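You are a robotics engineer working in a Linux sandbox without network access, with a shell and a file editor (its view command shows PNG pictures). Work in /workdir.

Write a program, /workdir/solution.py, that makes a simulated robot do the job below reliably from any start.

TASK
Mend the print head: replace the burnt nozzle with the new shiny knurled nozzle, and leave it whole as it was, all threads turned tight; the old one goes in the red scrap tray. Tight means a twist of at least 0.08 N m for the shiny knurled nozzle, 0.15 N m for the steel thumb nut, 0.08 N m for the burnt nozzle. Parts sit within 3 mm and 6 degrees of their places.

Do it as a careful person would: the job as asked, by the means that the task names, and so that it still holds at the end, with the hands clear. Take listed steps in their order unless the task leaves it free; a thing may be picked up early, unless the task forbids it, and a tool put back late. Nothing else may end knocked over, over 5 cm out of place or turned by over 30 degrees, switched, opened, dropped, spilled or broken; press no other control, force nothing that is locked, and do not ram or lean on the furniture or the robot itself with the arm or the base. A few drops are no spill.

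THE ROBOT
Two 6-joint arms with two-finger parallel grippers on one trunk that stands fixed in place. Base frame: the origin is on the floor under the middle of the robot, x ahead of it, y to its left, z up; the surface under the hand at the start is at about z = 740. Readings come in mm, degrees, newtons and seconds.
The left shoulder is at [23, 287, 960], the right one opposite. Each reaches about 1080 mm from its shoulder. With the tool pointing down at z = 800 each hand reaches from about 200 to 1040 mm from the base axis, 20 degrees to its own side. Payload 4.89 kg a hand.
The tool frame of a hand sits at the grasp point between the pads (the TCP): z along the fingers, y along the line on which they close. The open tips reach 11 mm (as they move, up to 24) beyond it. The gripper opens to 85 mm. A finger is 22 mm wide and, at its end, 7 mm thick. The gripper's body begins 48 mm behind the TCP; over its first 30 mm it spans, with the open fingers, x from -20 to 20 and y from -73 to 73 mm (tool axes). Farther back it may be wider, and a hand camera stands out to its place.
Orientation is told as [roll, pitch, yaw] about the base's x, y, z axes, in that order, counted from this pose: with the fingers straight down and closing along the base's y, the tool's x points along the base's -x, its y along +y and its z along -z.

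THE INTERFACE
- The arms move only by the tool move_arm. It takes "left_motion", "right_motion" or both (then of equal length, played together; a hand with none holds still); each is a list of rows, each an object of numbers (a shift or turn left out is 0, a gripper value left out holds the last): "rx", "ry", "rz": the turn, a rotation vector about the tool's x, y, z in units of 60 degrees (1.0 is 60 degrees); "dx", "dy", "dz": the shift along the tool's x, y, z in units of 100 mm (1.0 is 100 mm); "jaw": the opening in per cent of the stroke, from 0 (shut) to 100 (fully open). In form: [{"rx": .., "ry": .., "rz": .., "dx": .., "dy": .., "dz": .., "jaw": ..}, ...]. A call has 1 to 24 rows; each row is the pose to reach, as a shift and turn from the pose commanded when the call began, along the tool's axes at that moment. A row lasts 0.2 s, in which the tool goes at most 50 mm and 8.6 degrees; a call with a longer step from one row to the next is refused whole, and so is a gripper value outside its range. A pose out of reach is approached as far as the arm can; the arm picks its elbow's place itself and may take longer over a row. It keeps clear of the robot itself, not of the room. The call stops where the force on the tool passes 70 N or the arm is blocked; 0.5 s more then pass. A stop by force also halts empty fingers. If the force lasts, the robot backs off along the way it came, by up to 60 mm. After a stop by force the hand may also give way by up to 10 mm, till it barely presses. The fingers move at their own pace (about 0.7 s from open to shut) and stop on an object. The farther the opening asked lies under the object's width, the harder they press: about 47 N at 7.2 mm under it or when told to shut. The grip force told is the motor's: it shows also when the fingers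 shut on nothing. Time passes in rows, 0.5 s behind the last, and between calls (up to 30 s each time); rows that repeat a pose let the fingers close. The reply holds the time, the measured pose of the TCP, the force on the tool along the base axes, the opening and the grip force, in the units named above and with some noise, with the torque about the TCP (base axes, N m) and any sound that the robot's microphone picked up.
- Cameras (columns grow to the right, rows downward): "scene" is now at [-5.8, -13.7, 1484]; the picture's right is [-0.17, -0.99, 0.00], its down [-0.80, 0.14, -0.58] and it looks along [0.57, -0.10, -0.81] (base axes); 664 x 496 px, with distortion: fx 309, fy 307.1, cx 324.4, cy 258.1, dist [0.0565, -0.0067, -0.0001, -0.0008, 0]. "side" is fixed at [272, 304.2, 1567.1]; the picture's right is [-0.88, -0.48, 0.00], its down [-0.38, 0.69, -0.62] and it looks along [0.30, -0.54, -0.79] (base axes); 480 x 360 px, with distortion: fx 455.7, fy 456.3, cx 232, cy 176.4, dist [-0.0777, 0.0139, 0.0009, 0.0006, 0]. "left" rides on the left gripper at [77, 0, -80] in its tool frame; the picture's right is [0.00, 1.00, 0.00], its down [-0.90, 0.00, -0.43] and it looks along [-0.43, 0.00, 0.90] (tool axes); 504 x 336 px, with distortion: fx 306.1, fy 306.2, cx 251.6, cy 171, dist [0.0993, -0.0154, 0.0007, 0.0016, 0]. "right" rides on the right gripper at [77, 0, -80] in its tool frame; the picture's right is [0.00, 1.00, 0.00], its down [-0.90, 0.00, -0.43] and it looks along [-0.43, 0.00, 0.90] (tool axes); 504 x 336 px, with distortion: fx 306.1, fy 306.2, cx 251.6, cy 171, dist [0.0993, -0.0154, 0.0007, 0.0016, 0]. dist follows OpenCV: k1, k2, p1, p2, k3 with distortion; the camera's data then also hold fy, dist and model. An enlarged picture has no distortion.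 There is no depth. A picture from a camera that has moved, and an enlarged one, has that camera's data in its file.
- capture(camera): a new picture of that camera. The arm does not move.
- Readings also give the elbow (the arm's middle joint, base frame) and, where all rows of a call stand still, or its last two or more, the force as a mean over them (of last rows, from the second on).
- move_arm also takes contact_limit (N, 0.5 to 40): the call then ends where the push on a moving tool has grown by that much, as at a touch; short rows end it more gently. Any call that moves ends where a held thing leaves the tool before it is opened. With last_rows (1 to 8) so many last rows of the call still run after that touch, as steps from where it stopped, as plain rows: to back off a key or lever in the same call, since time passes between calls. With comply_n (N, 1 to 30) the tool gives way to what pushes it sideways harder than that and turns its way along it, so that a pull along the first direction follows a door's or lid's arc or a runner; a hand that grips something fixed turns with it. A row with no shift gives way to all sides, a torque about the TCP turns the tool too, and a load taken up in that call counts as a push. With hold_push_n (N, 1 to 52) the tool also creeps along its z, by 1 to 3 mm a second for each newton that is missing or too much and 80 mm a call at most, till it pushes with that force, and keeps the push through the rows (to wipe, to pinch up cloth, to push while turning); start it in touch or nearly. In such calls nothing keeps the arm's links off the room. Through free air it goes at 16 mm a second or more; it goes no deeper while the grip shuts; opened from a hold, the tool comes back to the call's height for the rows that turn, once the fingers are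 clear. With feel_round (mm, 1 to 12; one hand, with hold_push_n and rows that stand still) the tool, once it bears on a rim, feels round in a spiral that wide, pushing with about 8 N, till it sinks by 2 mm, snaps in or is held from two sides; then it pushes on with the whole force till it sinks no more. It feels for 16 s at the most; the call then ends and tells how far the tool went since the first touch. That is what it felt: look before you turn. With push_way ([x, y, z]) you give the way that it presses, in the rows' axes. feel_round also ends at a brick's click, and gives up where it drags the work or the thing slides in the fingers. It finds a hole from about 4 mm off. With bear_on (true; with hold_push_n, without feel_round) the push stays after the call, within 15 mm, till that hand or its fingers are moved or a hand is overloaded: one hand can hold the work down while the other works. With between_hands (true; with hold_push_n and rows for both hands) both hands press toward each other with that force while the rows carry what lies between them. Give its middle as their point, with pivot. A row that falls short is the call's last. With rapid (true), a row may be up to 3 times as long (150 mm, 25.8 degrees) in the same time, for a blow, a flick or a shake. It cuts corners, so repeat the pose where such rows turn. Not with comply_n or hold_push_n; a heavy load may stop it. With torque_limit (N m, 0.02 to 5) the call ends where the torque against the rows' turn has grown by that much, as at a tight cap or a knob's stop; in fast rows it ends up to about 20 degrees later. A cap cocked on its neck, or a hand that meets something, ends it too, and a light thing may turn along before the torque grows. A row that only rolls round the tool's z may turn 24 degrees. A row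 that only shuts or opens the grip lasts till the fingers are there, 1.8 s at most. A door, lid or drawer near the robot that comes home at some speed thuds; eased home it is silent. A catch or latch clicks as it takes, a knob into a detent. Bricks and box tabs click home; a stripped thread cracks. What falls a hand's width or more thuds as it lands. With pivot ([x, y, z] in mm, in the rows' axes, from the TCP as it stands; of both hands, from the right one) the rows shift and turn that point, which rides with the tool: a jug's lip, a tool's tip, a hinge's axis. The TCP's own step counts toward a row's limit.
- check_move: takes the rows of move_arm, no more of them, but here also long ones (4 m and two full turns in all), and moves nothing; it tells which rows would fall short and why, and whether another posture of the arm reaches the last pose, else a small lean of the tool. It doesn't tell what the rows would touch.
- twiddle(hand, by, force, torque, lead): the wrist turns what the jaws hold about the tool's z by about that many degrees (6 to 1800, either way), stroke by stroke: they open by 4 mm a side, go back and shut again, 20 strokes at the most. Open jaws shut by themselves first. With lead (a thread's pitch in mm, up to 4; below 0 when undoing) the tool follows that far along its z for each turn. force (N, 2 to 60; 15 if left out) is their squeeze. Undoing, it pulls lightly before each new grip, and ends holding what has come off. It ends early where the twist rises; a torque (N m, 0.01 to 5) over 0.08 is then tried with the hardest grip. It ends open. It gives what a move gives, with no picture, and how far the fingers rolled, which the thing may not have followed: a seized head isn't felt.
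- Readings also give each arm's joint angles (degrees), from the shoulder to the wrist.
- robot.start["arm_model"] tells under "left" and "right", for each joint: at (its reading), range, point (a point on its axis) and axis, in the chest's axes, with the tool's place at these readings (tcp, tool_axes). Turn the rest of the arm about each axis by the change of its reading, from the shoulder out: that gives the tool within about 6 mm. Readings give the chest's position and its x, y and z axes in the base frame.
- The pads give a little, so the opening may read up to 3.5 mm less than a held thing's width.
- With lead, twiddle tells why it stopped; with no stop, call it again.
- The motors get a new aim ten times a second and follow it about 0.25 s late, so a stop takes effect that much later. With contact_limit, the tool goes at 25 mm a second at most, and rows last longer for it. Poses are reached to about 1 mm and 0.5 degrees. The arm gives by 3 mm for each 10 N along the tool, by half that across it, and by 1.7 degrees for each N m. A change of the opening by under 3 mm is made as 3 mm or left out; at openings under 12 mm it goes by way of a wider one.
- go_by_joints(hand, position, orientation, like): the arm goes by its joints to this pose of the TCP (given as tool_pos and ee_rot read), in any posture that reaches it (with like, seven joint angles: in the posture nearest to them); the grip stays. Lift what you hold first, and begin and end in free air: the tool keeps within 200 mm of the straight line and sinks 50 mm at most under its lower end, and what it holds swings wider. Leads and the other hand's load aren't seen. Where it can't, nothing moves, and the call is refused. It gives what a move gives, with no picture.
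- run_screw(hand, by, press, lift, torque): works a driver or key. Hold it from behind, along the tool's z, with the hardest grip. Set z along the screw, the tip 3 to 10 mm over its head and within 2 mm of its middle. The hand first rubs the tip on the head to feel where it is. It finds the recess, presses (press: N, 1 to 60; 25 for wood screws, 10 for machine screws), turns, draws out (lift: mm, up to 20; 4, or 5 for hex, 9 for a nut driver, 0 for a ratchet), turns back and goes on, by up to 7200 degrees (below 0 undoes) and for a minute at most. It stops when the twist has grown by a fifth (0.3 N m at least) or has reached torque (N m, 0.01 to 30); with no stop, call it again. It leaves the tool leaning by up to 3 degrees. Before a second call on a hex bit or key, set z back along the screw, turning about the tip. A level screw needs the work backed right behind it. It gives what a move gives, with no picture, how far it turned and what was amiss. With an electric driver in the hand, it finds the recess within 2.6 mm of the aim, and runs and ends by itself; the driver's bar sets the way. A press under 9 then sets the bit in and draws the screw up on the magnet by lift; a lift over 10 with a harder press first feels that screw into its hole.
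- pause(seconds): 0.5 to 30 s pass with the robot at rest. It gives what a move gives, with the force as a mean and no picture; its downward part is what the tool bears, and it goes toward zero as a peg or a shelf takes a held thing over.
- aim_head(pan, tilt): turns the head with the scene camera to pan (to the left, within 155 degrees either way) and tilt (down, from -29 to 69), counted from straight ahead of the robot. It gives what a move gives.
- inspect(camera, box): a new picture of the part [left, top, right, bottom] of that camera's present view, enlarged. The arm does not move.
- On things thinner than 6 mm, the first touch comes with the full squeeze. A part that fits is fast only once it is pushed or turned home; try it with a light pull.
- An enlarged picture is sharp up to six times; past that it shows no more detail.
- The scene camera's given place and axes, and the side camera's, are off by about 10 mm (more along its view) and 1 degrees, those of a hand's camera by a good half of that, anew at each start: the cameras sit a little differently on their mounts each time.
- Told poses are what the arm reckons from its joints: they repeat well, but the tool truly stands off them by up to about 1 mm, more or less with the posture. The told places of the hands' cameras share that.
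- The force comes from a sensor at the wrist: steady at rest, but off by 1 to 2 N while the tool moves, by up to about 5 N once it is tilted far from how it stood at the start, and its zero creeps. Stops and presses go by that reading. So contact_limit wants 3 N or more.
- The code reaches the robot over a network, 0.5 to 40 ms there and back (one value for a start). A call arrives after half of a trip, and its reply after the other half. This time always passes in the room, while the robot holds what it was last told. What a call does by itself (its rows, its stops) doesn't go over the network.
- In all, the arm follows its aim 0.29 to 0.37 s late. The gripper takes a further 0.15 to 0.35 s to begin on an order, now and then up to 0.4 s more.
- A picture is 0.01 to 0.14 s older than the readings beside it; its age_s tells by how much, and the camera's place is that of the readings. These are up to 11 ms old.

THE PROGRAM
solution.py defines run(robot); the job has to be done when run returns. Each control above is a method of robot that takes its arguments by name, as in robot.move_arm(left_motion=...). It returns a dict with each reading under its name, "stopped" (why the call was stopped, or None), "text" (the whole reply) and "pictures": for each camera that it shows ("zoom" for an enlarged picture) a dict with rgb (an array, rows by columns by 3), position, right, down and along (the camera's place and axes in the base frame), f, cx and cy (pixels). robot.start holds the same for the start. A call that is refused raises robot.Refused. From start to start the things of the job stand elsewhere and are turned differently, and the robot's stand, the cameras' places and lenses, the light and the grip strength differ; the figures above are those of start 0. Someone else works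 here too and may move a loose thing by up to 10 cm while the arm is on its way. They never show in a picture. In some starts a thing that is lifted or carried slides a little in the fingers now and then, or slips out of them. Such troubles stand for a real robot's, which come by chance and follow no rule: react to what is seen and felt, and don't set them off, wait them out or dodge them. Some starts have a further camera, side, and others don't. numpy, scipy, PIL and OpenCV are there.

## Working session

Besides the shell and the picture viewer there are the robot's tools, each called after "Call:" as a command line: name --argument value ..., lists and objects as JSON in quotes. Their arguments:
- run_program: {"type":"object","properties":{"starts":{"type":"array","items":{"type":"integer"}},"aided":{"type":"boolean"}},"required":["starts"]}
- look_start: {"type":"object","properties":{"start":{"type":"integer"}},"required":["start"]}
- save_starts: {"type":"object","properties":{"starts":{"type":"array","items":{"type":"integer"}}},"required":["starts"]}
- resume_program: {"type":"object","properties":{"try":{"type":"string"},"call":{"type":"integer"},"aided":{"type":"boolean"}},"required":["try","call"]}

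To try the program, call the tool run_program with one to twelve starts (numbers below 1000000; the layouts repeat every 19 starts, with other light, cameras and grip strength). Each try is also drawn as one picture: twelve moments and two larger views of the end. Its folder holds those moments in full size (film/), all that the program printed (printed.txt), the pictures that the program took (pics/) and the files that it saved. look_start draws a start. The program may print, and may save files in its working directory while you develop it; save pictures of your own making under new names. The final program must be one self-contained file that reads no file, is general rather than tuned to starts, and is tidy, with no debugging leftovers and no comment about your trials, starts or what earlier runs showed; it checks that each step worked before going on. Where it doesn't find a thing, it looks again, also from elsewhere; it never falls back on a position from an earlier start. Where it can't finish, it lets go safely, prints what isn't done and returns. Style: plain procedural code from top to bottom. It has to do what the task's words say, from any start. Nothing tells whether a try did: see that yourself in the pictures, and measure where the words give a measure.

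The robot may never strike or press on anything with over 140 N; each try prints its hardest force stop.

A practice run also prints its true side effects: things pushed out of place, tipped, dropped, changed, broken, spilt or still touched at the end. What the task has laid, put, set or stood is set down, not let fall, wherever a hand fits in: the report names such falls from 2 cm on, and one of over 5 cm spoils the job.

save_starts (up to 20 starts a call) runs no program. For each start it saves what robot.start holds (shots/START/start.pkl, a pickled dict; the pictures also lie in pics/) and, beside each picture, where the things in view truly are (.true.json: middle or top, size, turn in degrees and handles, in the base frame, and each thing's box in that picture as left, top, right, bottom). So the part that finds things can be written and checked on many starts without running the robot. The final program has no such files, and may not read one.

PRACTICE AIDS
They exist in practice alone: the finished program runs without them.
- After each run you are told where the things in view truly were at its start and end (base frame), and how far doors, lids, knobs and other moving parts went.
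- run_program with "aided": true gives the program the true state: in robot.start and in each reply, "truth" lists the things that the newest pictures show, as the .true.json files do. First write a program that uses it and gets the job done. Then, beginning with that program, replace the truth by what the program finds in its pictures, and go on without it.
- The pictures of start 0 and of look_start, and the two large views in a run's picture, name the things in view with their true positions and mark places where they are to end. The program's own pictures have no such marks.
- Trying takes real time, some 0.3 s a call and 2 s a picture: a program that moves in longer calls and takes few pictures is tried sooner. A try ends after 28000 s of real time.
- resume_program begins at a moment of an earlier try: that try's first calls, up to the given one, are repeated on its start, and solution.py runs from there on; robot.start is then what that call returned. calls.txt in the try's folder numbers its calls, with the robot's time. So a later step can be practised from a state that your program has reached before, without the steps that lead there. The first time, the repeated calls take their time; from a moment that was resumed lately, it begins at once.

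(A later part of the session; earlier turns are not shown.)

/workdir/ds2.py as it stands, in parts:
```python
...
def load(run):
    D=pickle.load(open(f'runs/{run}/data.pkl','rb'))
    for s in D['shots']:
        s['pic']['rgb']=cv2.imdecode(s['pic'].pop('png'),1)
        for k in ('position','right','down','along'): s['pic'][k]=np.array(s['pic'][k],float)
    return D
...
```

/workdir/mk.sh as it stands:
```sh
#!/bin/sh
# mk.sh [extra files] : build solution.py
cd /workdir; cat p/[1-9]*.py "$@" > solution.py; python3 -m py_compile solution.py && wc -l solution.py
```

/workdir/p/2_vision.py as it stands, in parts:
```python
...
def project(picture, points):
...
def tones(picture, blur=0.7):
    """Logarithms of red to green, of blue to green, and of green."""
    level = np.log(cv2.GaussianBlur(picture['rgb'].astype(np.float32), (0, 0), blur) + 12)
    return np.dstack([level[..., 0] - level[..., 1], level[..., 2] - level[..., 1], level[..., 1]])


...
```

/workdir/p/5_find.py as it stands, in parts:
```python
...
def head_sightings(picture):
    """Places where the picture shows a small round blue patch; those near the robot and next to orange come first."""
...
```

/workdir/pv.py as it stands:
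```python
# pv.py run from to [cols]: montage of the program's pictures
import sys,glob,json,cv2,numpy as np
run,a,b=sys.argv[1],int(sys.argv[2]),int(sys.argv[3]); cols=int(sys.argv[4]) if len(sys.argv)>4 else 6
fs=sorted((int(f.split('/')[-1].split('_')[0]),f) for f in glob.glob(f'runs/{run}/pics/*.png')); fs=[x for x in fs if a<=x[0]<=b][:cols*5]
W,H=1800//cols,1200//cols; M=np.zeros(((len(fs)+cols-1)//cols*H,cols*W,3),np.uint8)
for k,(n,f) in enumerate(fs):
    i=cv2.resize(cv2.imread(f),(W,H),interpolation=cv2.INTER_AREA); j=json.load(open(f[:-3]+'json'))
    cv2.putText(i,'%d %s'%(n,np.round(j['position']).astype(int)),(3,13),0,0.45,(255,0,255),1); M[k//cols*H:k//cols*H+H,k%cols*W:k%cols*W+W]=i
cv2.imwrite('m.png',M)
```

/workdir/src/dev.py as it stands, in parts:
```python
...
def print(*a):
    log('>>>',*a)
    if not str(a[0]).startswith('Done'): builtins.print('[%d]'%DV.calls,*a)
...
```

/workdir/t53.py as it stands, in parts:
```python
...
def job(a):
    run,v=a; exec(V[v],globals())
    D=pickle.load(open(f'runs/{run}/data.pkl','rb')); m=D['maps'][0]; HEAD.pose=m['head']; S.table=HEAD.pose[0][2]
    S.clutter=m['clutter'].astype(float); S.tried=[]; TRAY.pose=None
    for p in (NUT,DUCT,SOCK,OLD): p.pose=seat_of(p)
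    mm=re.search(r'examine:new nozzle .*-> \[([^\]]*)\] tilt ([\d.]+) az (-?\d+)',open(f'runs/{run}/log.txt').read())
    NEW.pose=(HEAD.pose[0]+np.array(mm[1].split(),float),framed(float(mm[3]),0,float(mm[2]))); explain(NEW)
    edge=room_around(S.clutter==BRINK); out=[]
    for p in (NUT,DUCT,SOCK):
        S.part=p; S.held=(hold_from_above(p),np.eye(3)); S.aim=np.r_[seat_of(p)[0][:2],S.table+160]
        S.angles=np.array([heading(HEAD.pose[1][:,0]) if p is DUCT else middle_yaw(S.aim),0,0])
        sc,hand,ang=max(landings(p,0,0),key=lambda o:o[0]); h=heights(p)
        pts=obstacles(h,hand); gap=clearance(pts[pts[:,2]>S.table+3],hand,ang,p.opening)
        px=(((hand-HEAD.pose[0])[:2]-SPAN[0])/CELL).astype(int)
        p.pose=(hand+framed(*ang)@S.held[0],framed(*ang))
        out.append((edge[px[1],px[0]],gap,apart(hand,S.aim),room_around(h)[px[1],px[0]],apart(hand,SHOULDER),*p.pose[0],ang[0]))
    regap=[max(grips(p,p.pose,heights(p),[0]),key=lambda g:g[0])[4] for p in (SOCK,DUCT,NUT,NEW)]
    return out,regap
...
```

View /workdir/runs/049_start305/film.png

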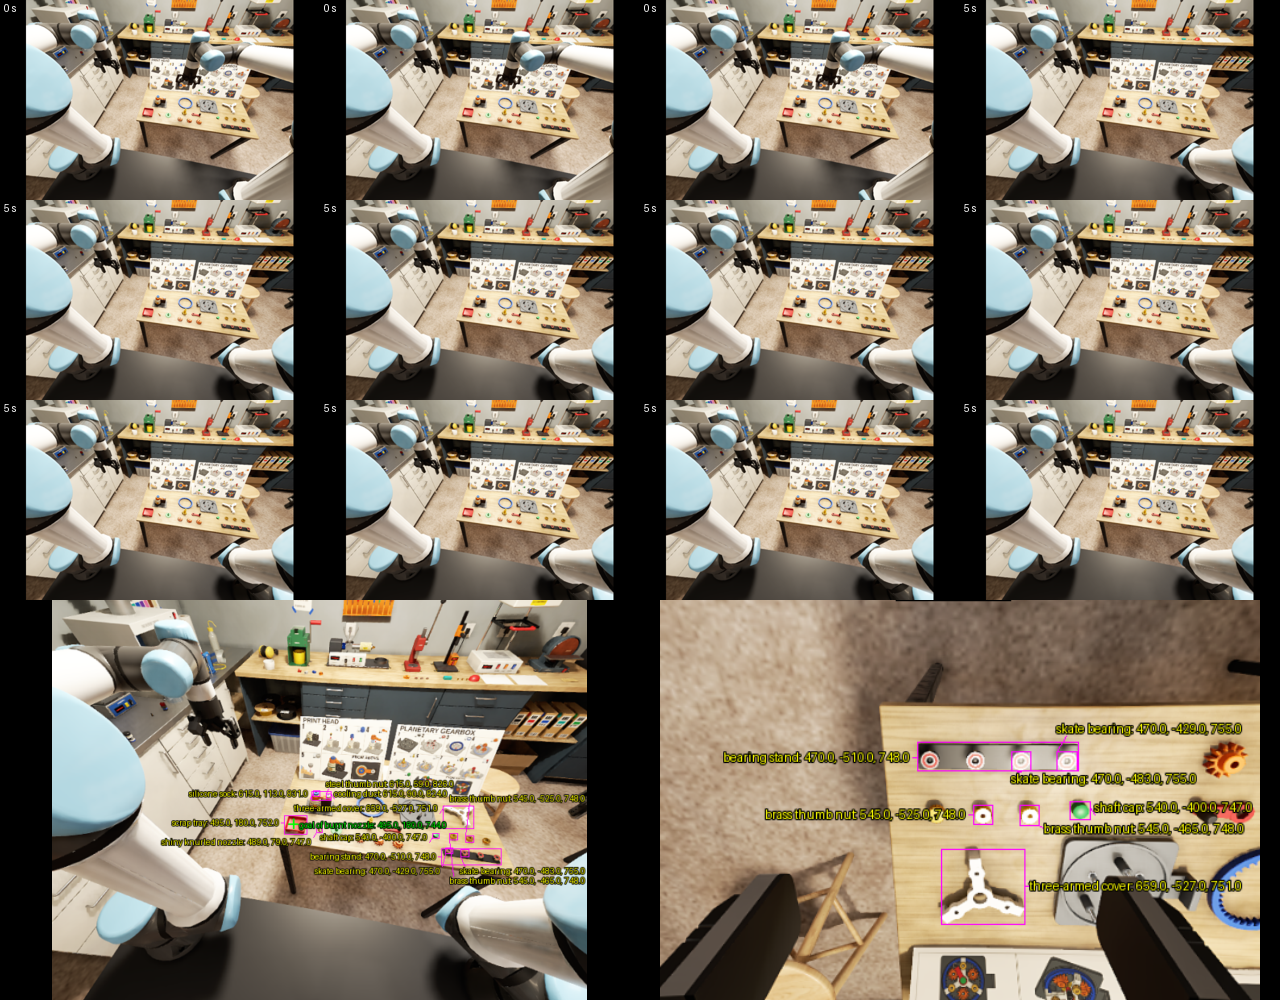

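View /workdir/runs/049_start303/film.png

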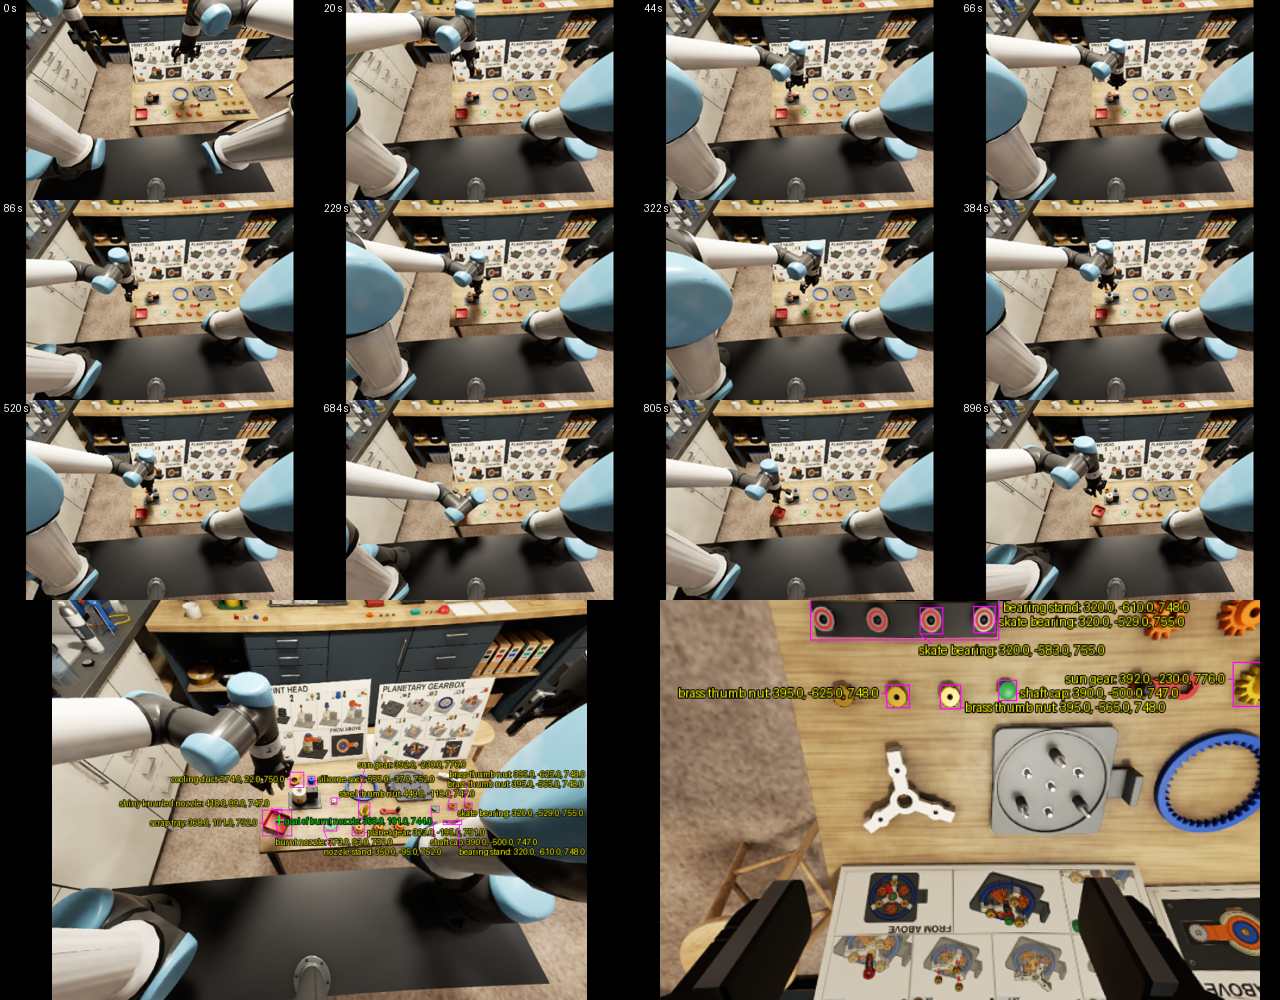

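```bash
cd /workdir && python3 pv.py 049_start303 150 340 6 && cp m.png m_a.png && cat > t55.py <<'E'
exec(open('ds2.py').read())
import json
def pic(f):
    j=json.load(open(f+'.json')); p={k:(np.array(v,float) if isinstance(v,list) else v) for k,v in j.items()}; p['rgb']=cv2.imread(f+'.png')[:,:,::-1].copy(); return p
if __name__=='__main__':
  p=pic('runs/049_start305/pics/003_scene'); u,v=project(p,np.array([615,113,840.])).astype(int); print(u,v,head_sightings(p))
  red,blue,_=np.moveaxis(tones(p,0.6),2,0); print((blue-red)[v-8:v+9,u-8:u+9].round(1))
  cv2.imwrite('m_b.png',cv2.resize(p['rgb'][v-40:v+40,u-60:u+60,::-1],None,fx=6,fy=6,interpolation=cv2.INTER_NEAREST))
E
python3 t55.py; sed -n 150,215p runs/049_start303/calls.txt | awk '{printf "%s:%s:%s ",$1,$2,$4}'
```

```text
323 236 []
[[-0.1 -0.1 -0.1 -0.1 -0.1 -0.1 -0.1 -0.1 -0.1 -0.1 -0.1 -0.1 -0.1 -0.1 -0.1 -0.1 -0.1]
 [-0.1 -0.1 -0.1 -0.1 -0.1 -0.1 -0.1 -0.1 -0.1 -0.1 -0.1 -0.1 -0.1 -0.1 -0.1 -0.1 -0.1]
 [-0.1 -0.1 -0.1 -0.1 -0.1 -0.1 -0.1 -0.1 -0.1 -0.1 -0.1 -0.1 -0.1 -0.1 -0.1 -0.1 -0.1]
 [-0.1 -0.1 -0.1 -0.1 -0.1 -0.1 -0.1 -0.1 -0.1 -0.1 -0.1 -0.1 -0.1 -0.1 -0.1 -0.1 -0.1]
 [-0.1 -0.1 -0.1 -0.1 -0.1 -0.1 -0.1 -0.1 -0.1 -0.1 -0.1 -0.1 -0.1 -0.1 -0.1 -0.1 -0.1]
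 [-0.1 -0.1 -0.1 -0.1 -0.1 -0.1 -0.1 -0.1 -0.1 -0.1 -0.1 -0.1 -0.1 -0.1 -0.1 -0.1 -0.1]
 [-0.1 -0.1 -0.1 -0.1 -0.1 -0.1 -0.1 -0.1 -0.1 -0.1 -0.1 -0.1 -0.  -0.  -0.  -0.1 -0.1]
 [-0.1 -0.1 -0.1 -0.1 -0.1 -0.1 -0.1 -0.1 -0.1 -0.1 -0.   0.   0.   0.  -0.  -0.  -0.1]
 [-0.1 -0.1 -0.1 -0.1 -0.1 -0.1 -0.1 -0.1 -0.1 -0.   0.   0.1  0.1  0.1  0.   0.  -0. ]
 [-0.1 -0.1 -0.1 -0.1 -0.1 -0.1 -0.1 -0.1 -0.1  0.   0.1  0.2  0.3  0.2  0.1  0.1 -0. ]
 [-0.1 -0.1 -0.1 -0.1 -0.1 -0.1 -0.1 -0.1 -0.   0.1  0.2  0.3  0.5  0.3  0.2  0.1  0. ]
 [-0.1 -0.1 -0.1 -0.1 -0.1 -0.1 -0.1 -0.1 -0.1  0.1  0.2  0.2  0.2  0.2  0.2  0.2  0. ]
 [-0.1 -0.1 -0.1 -0.1 -0.1 -0.1 -0.2 -0.2 -0.1 -0.   0.2  0.3  0.3  0.3  0.3  0.1 -0.1]
 [-0.  -0.1 -0.1 -0.1 -0.1 -0.1 -0.2 -0.4 -0.3 -0.2 -0.1  0.1  0.2  0.2  0.1 -0.1 -0.2]
 [-0.  -0.  -0.  -0.  -0.1 -0.1 -0.3 -0.7 -0.6 -0.4 -0.3 -0.3 -0.2 -0.2 -0.2 -0.2 -0.3]
 [-0.1 -0.1 -0.1 -0.1 -0.1 -0.1 -0.3 -1.1 -1.2 -0.8 -0.6 -0.4 -0.4 -0.4 -0.4 -0.5 -0.7]
 [-0.1 -0.1 -0.1 -0.1 -0.1 -0.1 -0.3 -1.1 -1.9 -1.8 -1.4 -1.1 -1.  -1.  -1.1 -1.5 -1.6]]
150:593.2:move_arm 151:594.2:move_arm 152:595.3:move_arm 153:600.2:move_arm 154:601.5:move_arm 155:602.6:move_arm 156:603.9:move_arm 157:605.0:move_arm 158:607.8:move_arm 159:607.8:inspect 160:613.6:move_arm 161:617.1:move_arm 162:617.1:inspect 163:619.3:move_arm 164:619.3:inspect 165:625.2:move_arm 166:628.5:move_arm 167:628.5:inspect 168:631.2:move_arm 169:631.2:capture 170:634.5:move_arm 171:634.5:capture 172:637.8:move_arm 173:637.8:capture 174:641.1:move_arm 175:641.1:capture 176:644.3:check_move 177:649.0:move_arm 178:651.8:move_arm 179:654.6:move_arm 180:657.9:move_arm 181:661.0:move_arm 182:662.1:move_arm 183:663.3:move_arm 184:664.8:move_arm 185:667.9:move_arm 186:667.9:inspect 187:673.7:move_arm 188:677.1:move_arm 189:677.1:inspect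 190:678.0:check_move 191:680.5:move_arm 192:683.6:move_arm 193:686.5:move_arm 194:686.5:inspect 195:687.7:move_arm 196:690.3:move_arm 197:692.4:move_arm 198:693.7:move_arm 199:695.6:move_arm 200:696.9:move_arm 201:698.7:move_arm 202:698.8:inspect 203:702.9:move_arm 204:702.9:inspect 205:704.0:check_move 206:706.9:move_arm 207:709.8:move_arm 208:712.7:move_arm 209:712.7:inspect 210:713.9:move_arm 211:716.6:move_arm 212:722.2:move_arm 213:723.7:move_arm 214:725.8:move_arm 215:727.1:move_arm 
```

View /workdir/m_a.png

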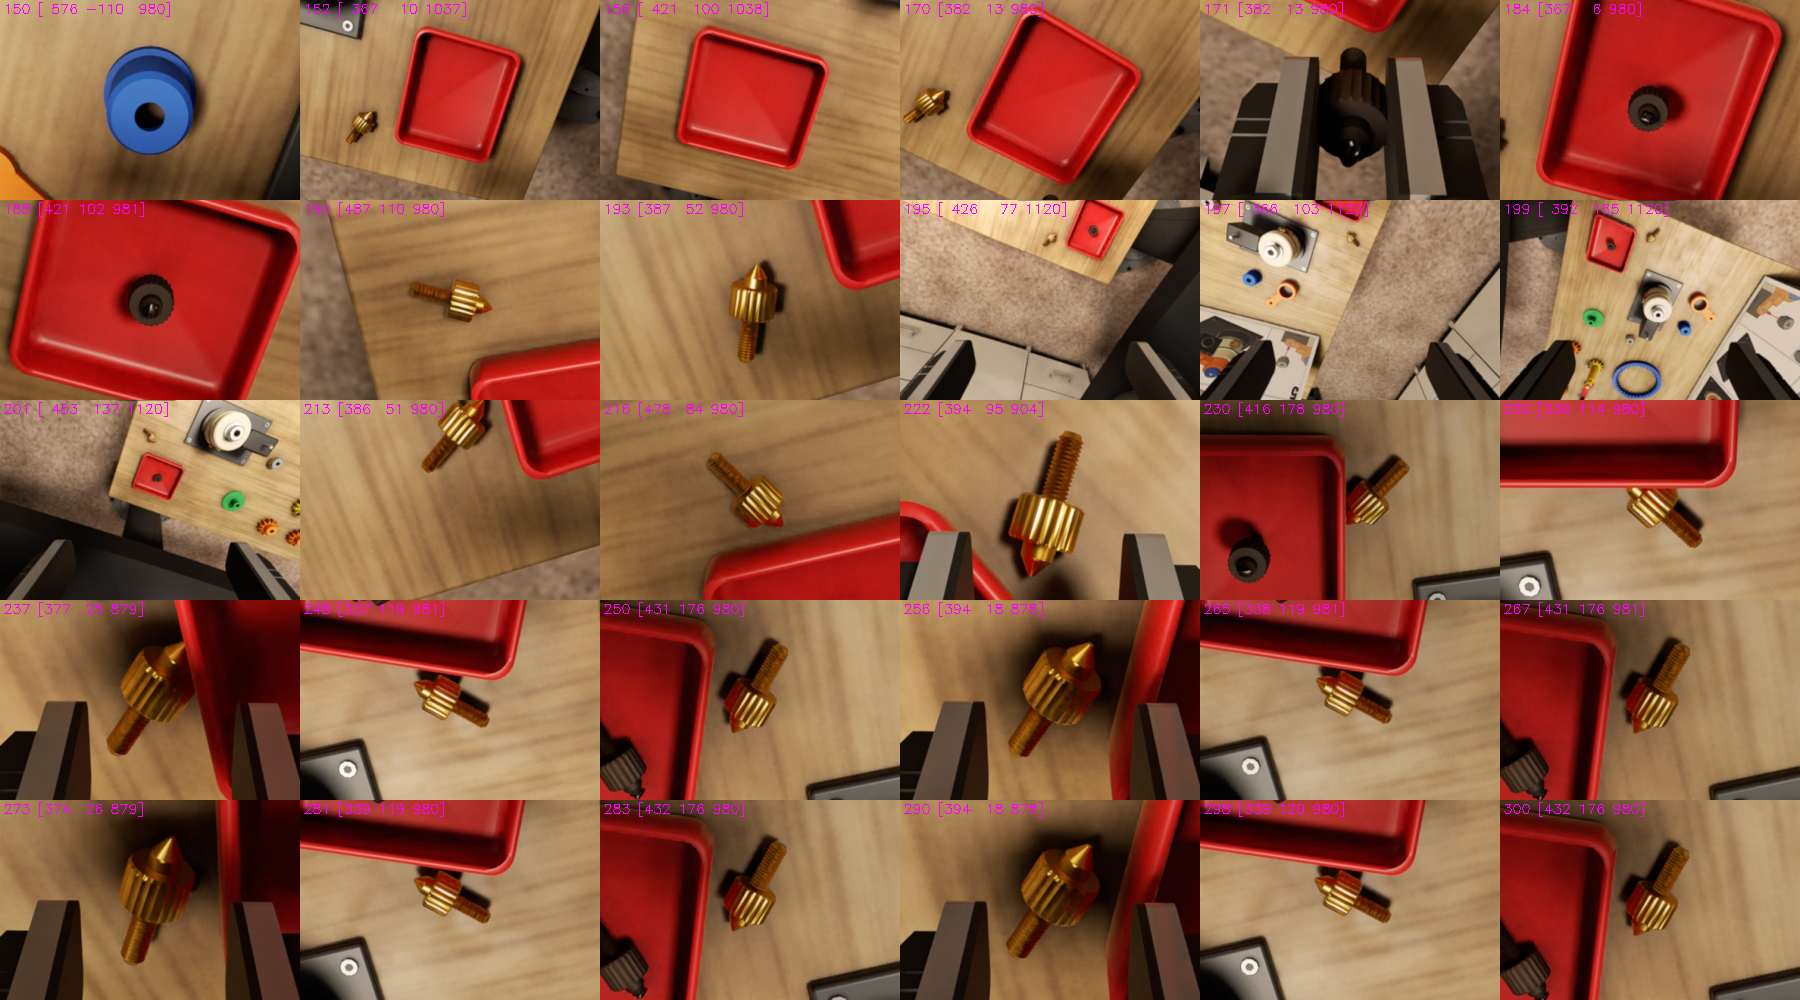

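View /workdir/m_b.png

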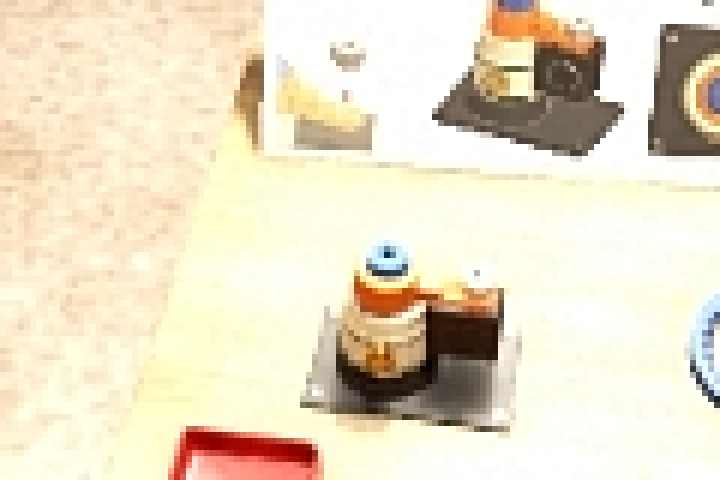

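```bash
cd /workdir && ls runs/049_start306/pics/*.png | sed 's/.*\///; s/_.*//' | tr '\n' ' '; python3 pv.py 049_start306 335 560 6; cp m.png m_a.png
```

```text
000 000 000 000 001 003 005 006 009 011 014 016 021 027 034 040 052 054 057 059 062 064 080 096 100 107 123 125 147 149 151 155 169 170 183 187 189 191 196 207 211 233 236 239 241 248 276 279 282 284 289 301 302 306 307 311 312 320 323 325 328 333 345 348 355 363 366 372 381 390 392 394 396 398 400 402 404 406 410 412 415 417 419 421 424 426 428 430 433 436 439 441 444 446 448 450 452 454 456 458 460 463 466 468 470 474 476 478 480 482 484 486 491 502 528 530 549 551 553 555 557 559 568 570 578 580 588 591 597 604 622 624 630 636 638 643 655 670 672 674 676 678 680 682 685 688 690 692 694 696 698 700 703 707 709 711 713 715 718 721 723 725 728 730 732 734 736 738 740 742 744 747 749 752 754 756 758 760 762 765 767 769 771 773 775 777 779 782 784 787 789 791 793 795 797 799 802 805 807 809 811 
```

View /workdir/m_a.png

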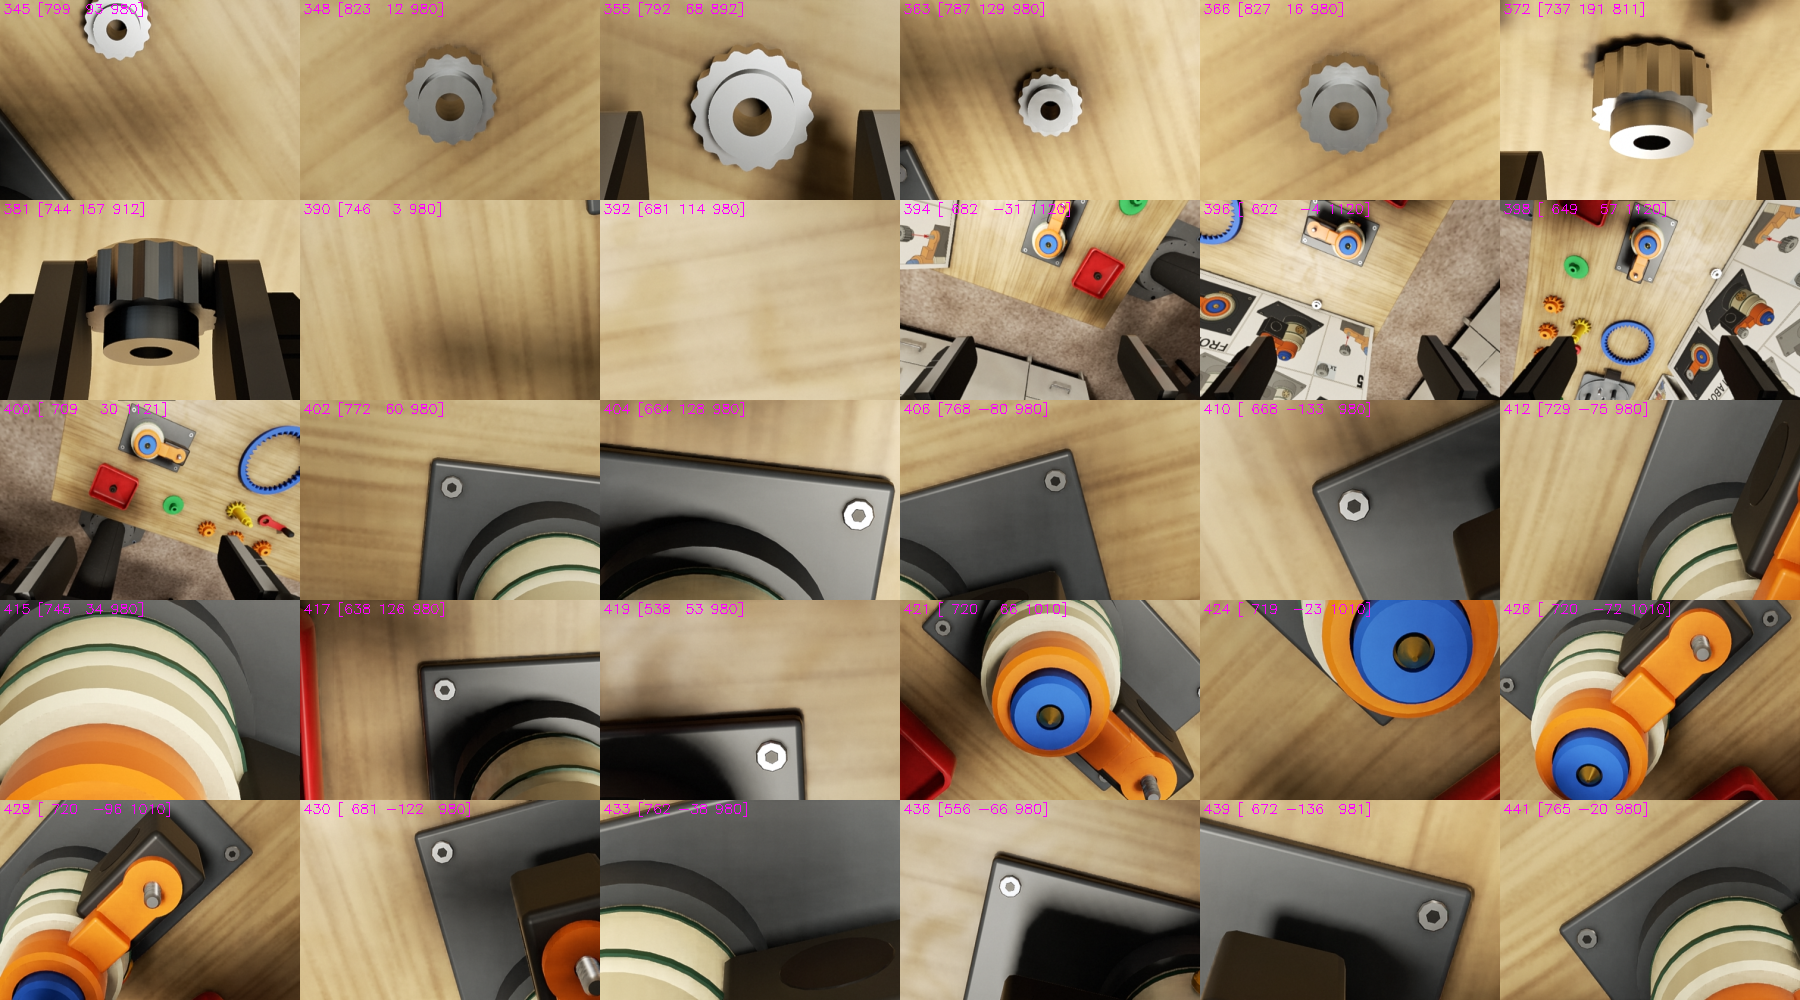

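```bash
cd /workdir && python3 pv.py 049_start306 484 680 6; cp m.png m_a.png
```

```text
(no output)
```

View /workdir/m_a.png

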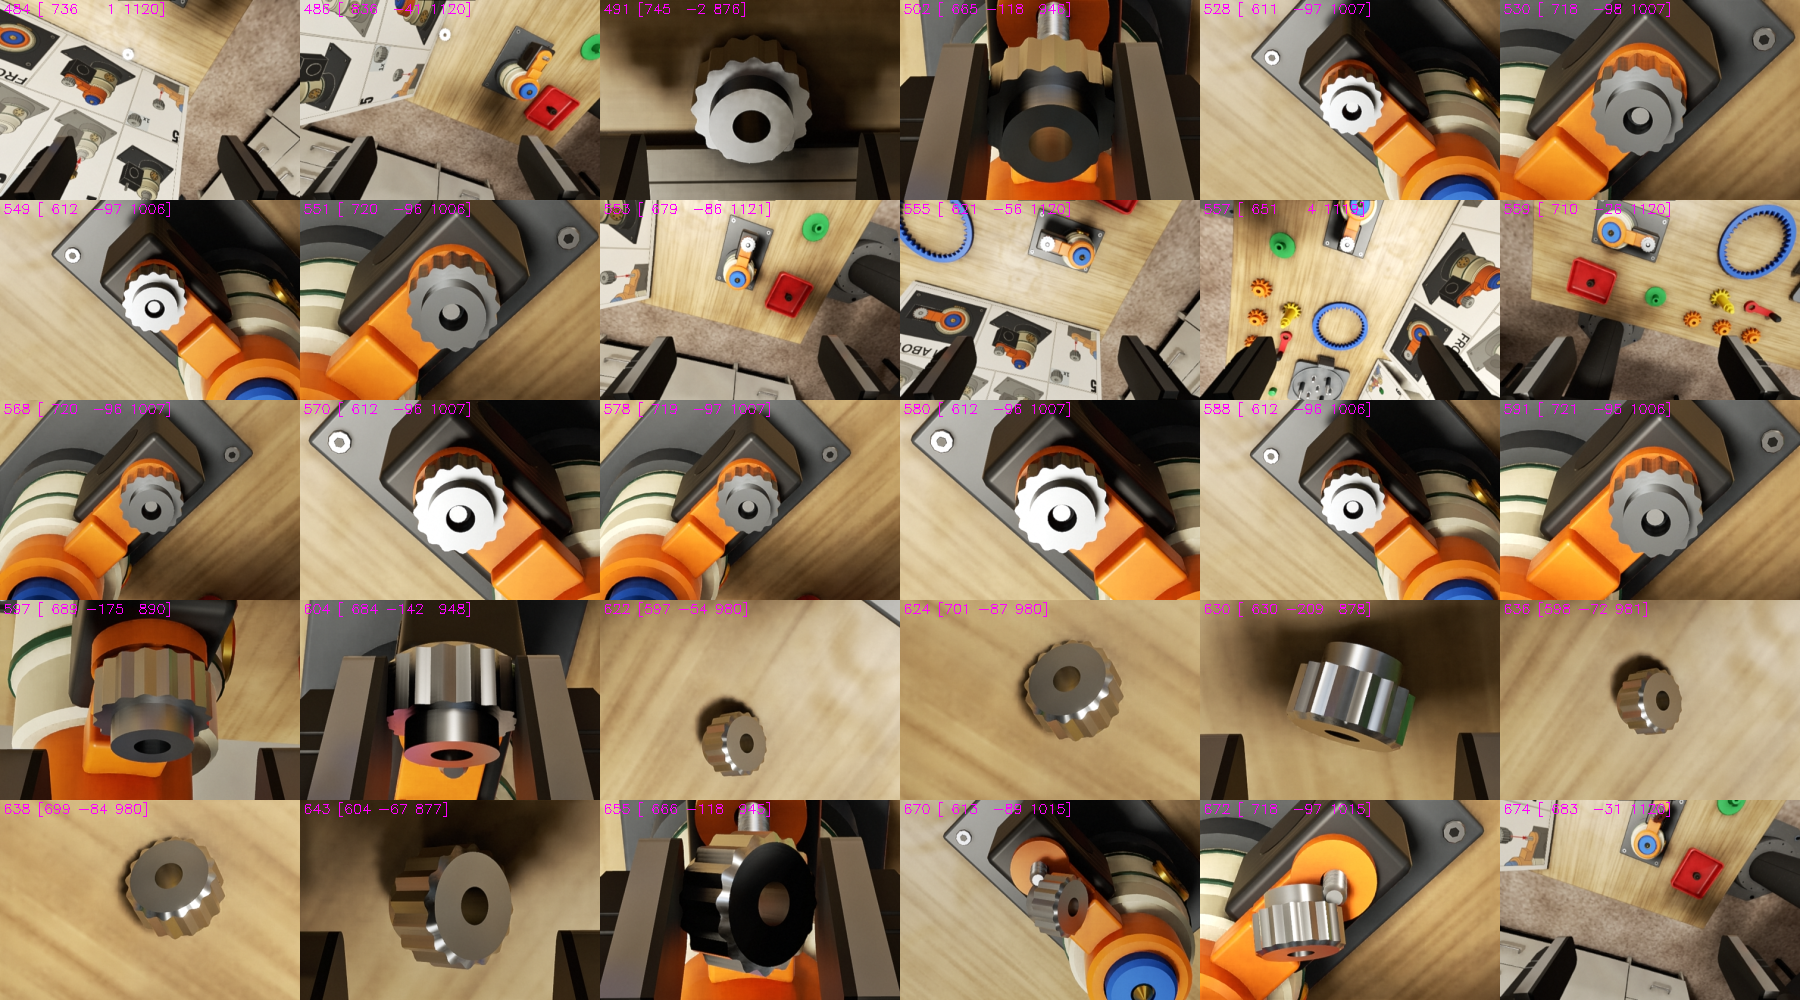

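```bash
cd /workdir && ls runs/049_start307/pics/*.png | sed 's/.*\///; s/_.*//' | tr '\n' ' ' | cut -c1-700; python3 pv.py 049_start307 335 470 6; cp m.png m_a.png;  ls runs/049_start307/pics/*.png | sed 's/.*\///; s/_.*//' | sort -n | tail -32 | tr '\n' ' '
```

```text
000 000 000 000 001 003 005 006 009 011 014 016 021 027 034 040 052 055 057 060 064 067 086 1002 1004 1006 1009 1011 1013 1015 1018 1020 1022 1024 1027 102 1030 1032 1034 1037 1039 1041 1043 1045 1047 1049 104 1051 1053 1055 1058 1060 1064 1067 1069 1072 1074 1076 1078 1080 1082 1084 1087 1089 1092 1094 1096 1099 1101 1103 1105 1107 1109 1111 1113 1116 1118 1121 1123 1126 112 1130 1132 1134 1136 1138 1140 1143 1146 1148 1150 1152 1154 1156 1158 1160 1162 1164 1174 1176 1185 1187 1197 1199 1204 1212 1226 1228 1233 1244 125 1267 1269 1272 1274 1276 1278 128 150 154 157 159 173 174 189 192 194 196 201 213 217 241 244 246 249 255 283 286 289 291 297 308 309 317 319 321 323 329 343 345 347 349 35
1136 1138 1140 1143 1146 1148 1150 1152 1154 1156 1158 1160 1162 1164 1174 1176 1185 1187 1197 1199 1204 1212 1226 1228 1233 1244 1267 1269 1272 1274 1276 1278 
```

View /workdir/m_a.png

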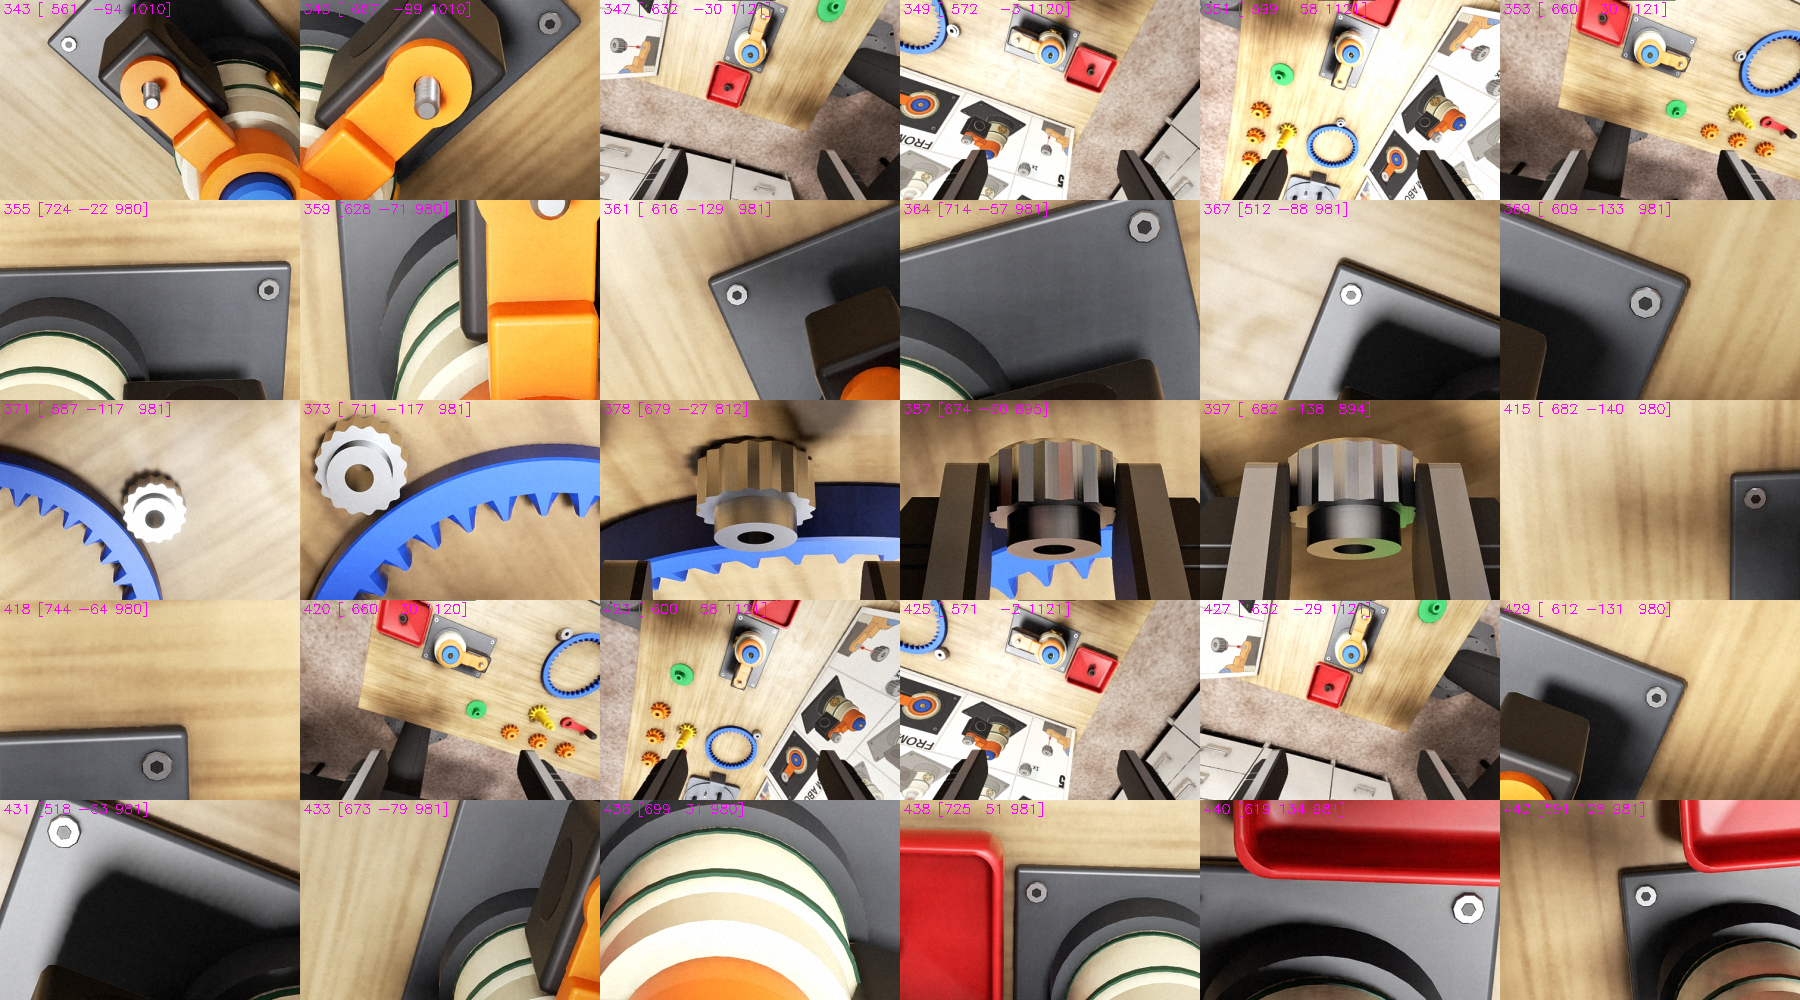

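```bash
cd /workdir && ls -d runs/0[2-4]*_start* | wc -l; grep -H "examine:thumb nut" runs/0[2-4]*_start*/log.txt | grep -v "None" | grep -v "truetilt [0-9]$" | grep truetilt | sed 's/runs\///; s/\/log.txt//; s/examine:thumb nut//' | cut -c1-190 | tail -60; cat mkres.py; python3 - <<'E'
import json
print(json.load(open('/workdir/runs/049_start306/pics/345_zoom.json')))
print(json.load(open('/workdir/runs/049_start306/pics/394_left.json')))
E
```

```text
137
024_start24:[357 1031]  [  46. -126.    0.] -> [  51.94 -129.32    6.53] tilt 178.5 az 48 yaw 179.8 q[0.30 0.37 0.19] err [-0.21  0.47  1.33] truetilt 180
024_start27:[322 1041]  [-60.  92.   1.] -> [-62.19  93.77  10.58] tilt 90.3 az 179 yaw 62.6 q[0.23 0.23 0.49] err [ 0.22 -0.68 -0.21] truetilt 90
025_start30:[81 336]  [30. 38.  0.] -> [13.32 42.32 24.19] tilt 91.6 az 90 yaw -93.8 q[0.35] err [122.43 196.98  17.43] truetilt 180
025_start32:[81 329]  [ 38. -14.   0.] -> [ 14.24 -11.84  27.65] tilt 78.4 az 137 yaw 109.7 q[0.38] err [-44.99  85.16  20.35] truetilt 180
025_start35:[79 323]  [98. 36.  0.] -> [104.72  30.93   6.95] tilt 178.2 az 47 yaw 179.3 q[0.30 0.34 0.22] err [0.69 0.08 1.65] truetilt 180
# mkres.py run call step[,step...] : build a solution that resumes there.  step = put_on:DUCT, take:DUCT ...
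import sys,subprocess
from ds2 import *
run,call,steps=sys.argv[1],int(sys.argv[2]),sys.argv[3].split(',')
D=load(run); s=[s for s in D['shots'] if s['call']<=call][-1]; s0=D['shots'][0]
m=[m for m in D['maps']][0]
poses={}
mount={k:(s0['pic'][k]@s0['R']).tolist() for k in('right','down','along')}; mount['position']=((s0['pic']['position']-s0['tcp'])@s0['R']).tolist()
for sh in D['shots']:
    if sh['call']<=call and 'examine' in sh['tag'] and sh['fits']:
        n,q,p=max(sh['fits'],key=lambda f:f[1])
        if q>0.33: poses[n]=(p[0].tolist(),p[1].tolist())
src='''
def run(robot):
    DV.truth={t['name']:t for t in robot.start.get('truth') or []}; DV.truth0=dict(DV.truth)
    globals()['park_right_arm']=lambda:None
    if 'left_tool_pos' not in robot.start: robot.start=robot.pause(seconds=0.5)
    get_ready(robot)
    j=S.now['left_joint angles']
    if abs(S.angles[2])<5: S.angles[0]=near(S.angles[0],j[6]-j[0])
    S.mount_error=np.array(%r); HEAD.pose=(np.array(%r),np.array(%r)); S.table=HEAD.pose[0][2]
    known=%r; S.mount={k:np.array(v) for k,v in %r.items()}
    for t in PARTS+[TRAY]:
        if t.name in known: t.pose=tuple(np.array(x) for x in known[t.name])
    try:
        jaws(60); survey(HEAD.pose[0])
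        for f,p in %r:
            S.failures=1
            while S.failures<3:
                try: globals()[f](globals()[p]); log('>>> Done',f,p); break
                except Trouble as e: print(f,p,e); S.failures+=1; let_go()
    except Exception: traceback.print_exc(); traceback.print_exc(file=DV.log)
    pickle.dump(dict(shots=DV.shots,maps=DV.maps,truth0=DV.truth0),open('data.pkl','wb'))
def get(p): locate(p); fetch(p); check_hold(); set_aside()
'''%(s['err'].tolist(),s['head'][0].tolist(),s['head'][1].tolist(),poses,mount,[tuple(x.split(':')) for x in steps])
open('src/res.py','w').write(src); print(subprocess.getoutput('./mk.sh src/dev.py src/res.py'),list(poses))
{'position': [798.9, 92.7, 980.4], 'right': [0.8256, -0.5642, -0.0013], 'down': [-0.5091, -0.746, 0.4293], 'along': [-0.2432, -0.3538, -0.9032], 'f': 1150.5, 'cx': 263.6, 'cy': 331.6, 'age_s': 0.034}
{'position': [682.2, -30.9, 1120.0], 'right': [-0.9291, -0.3698, -0.0077], 'down': [-0.3369, 0.8375, 0.4302], 'along': [-0.1526, 0.4023, -0.9027], 'f': 306.1, 'cx': 251.6, 'cy': 171.0, 'fy': 306.2, 'dist': [0.0993, -0.0154, 0.0007, 0.0016, 0], 'model': 'radial', 'age_s': 0.04}
```

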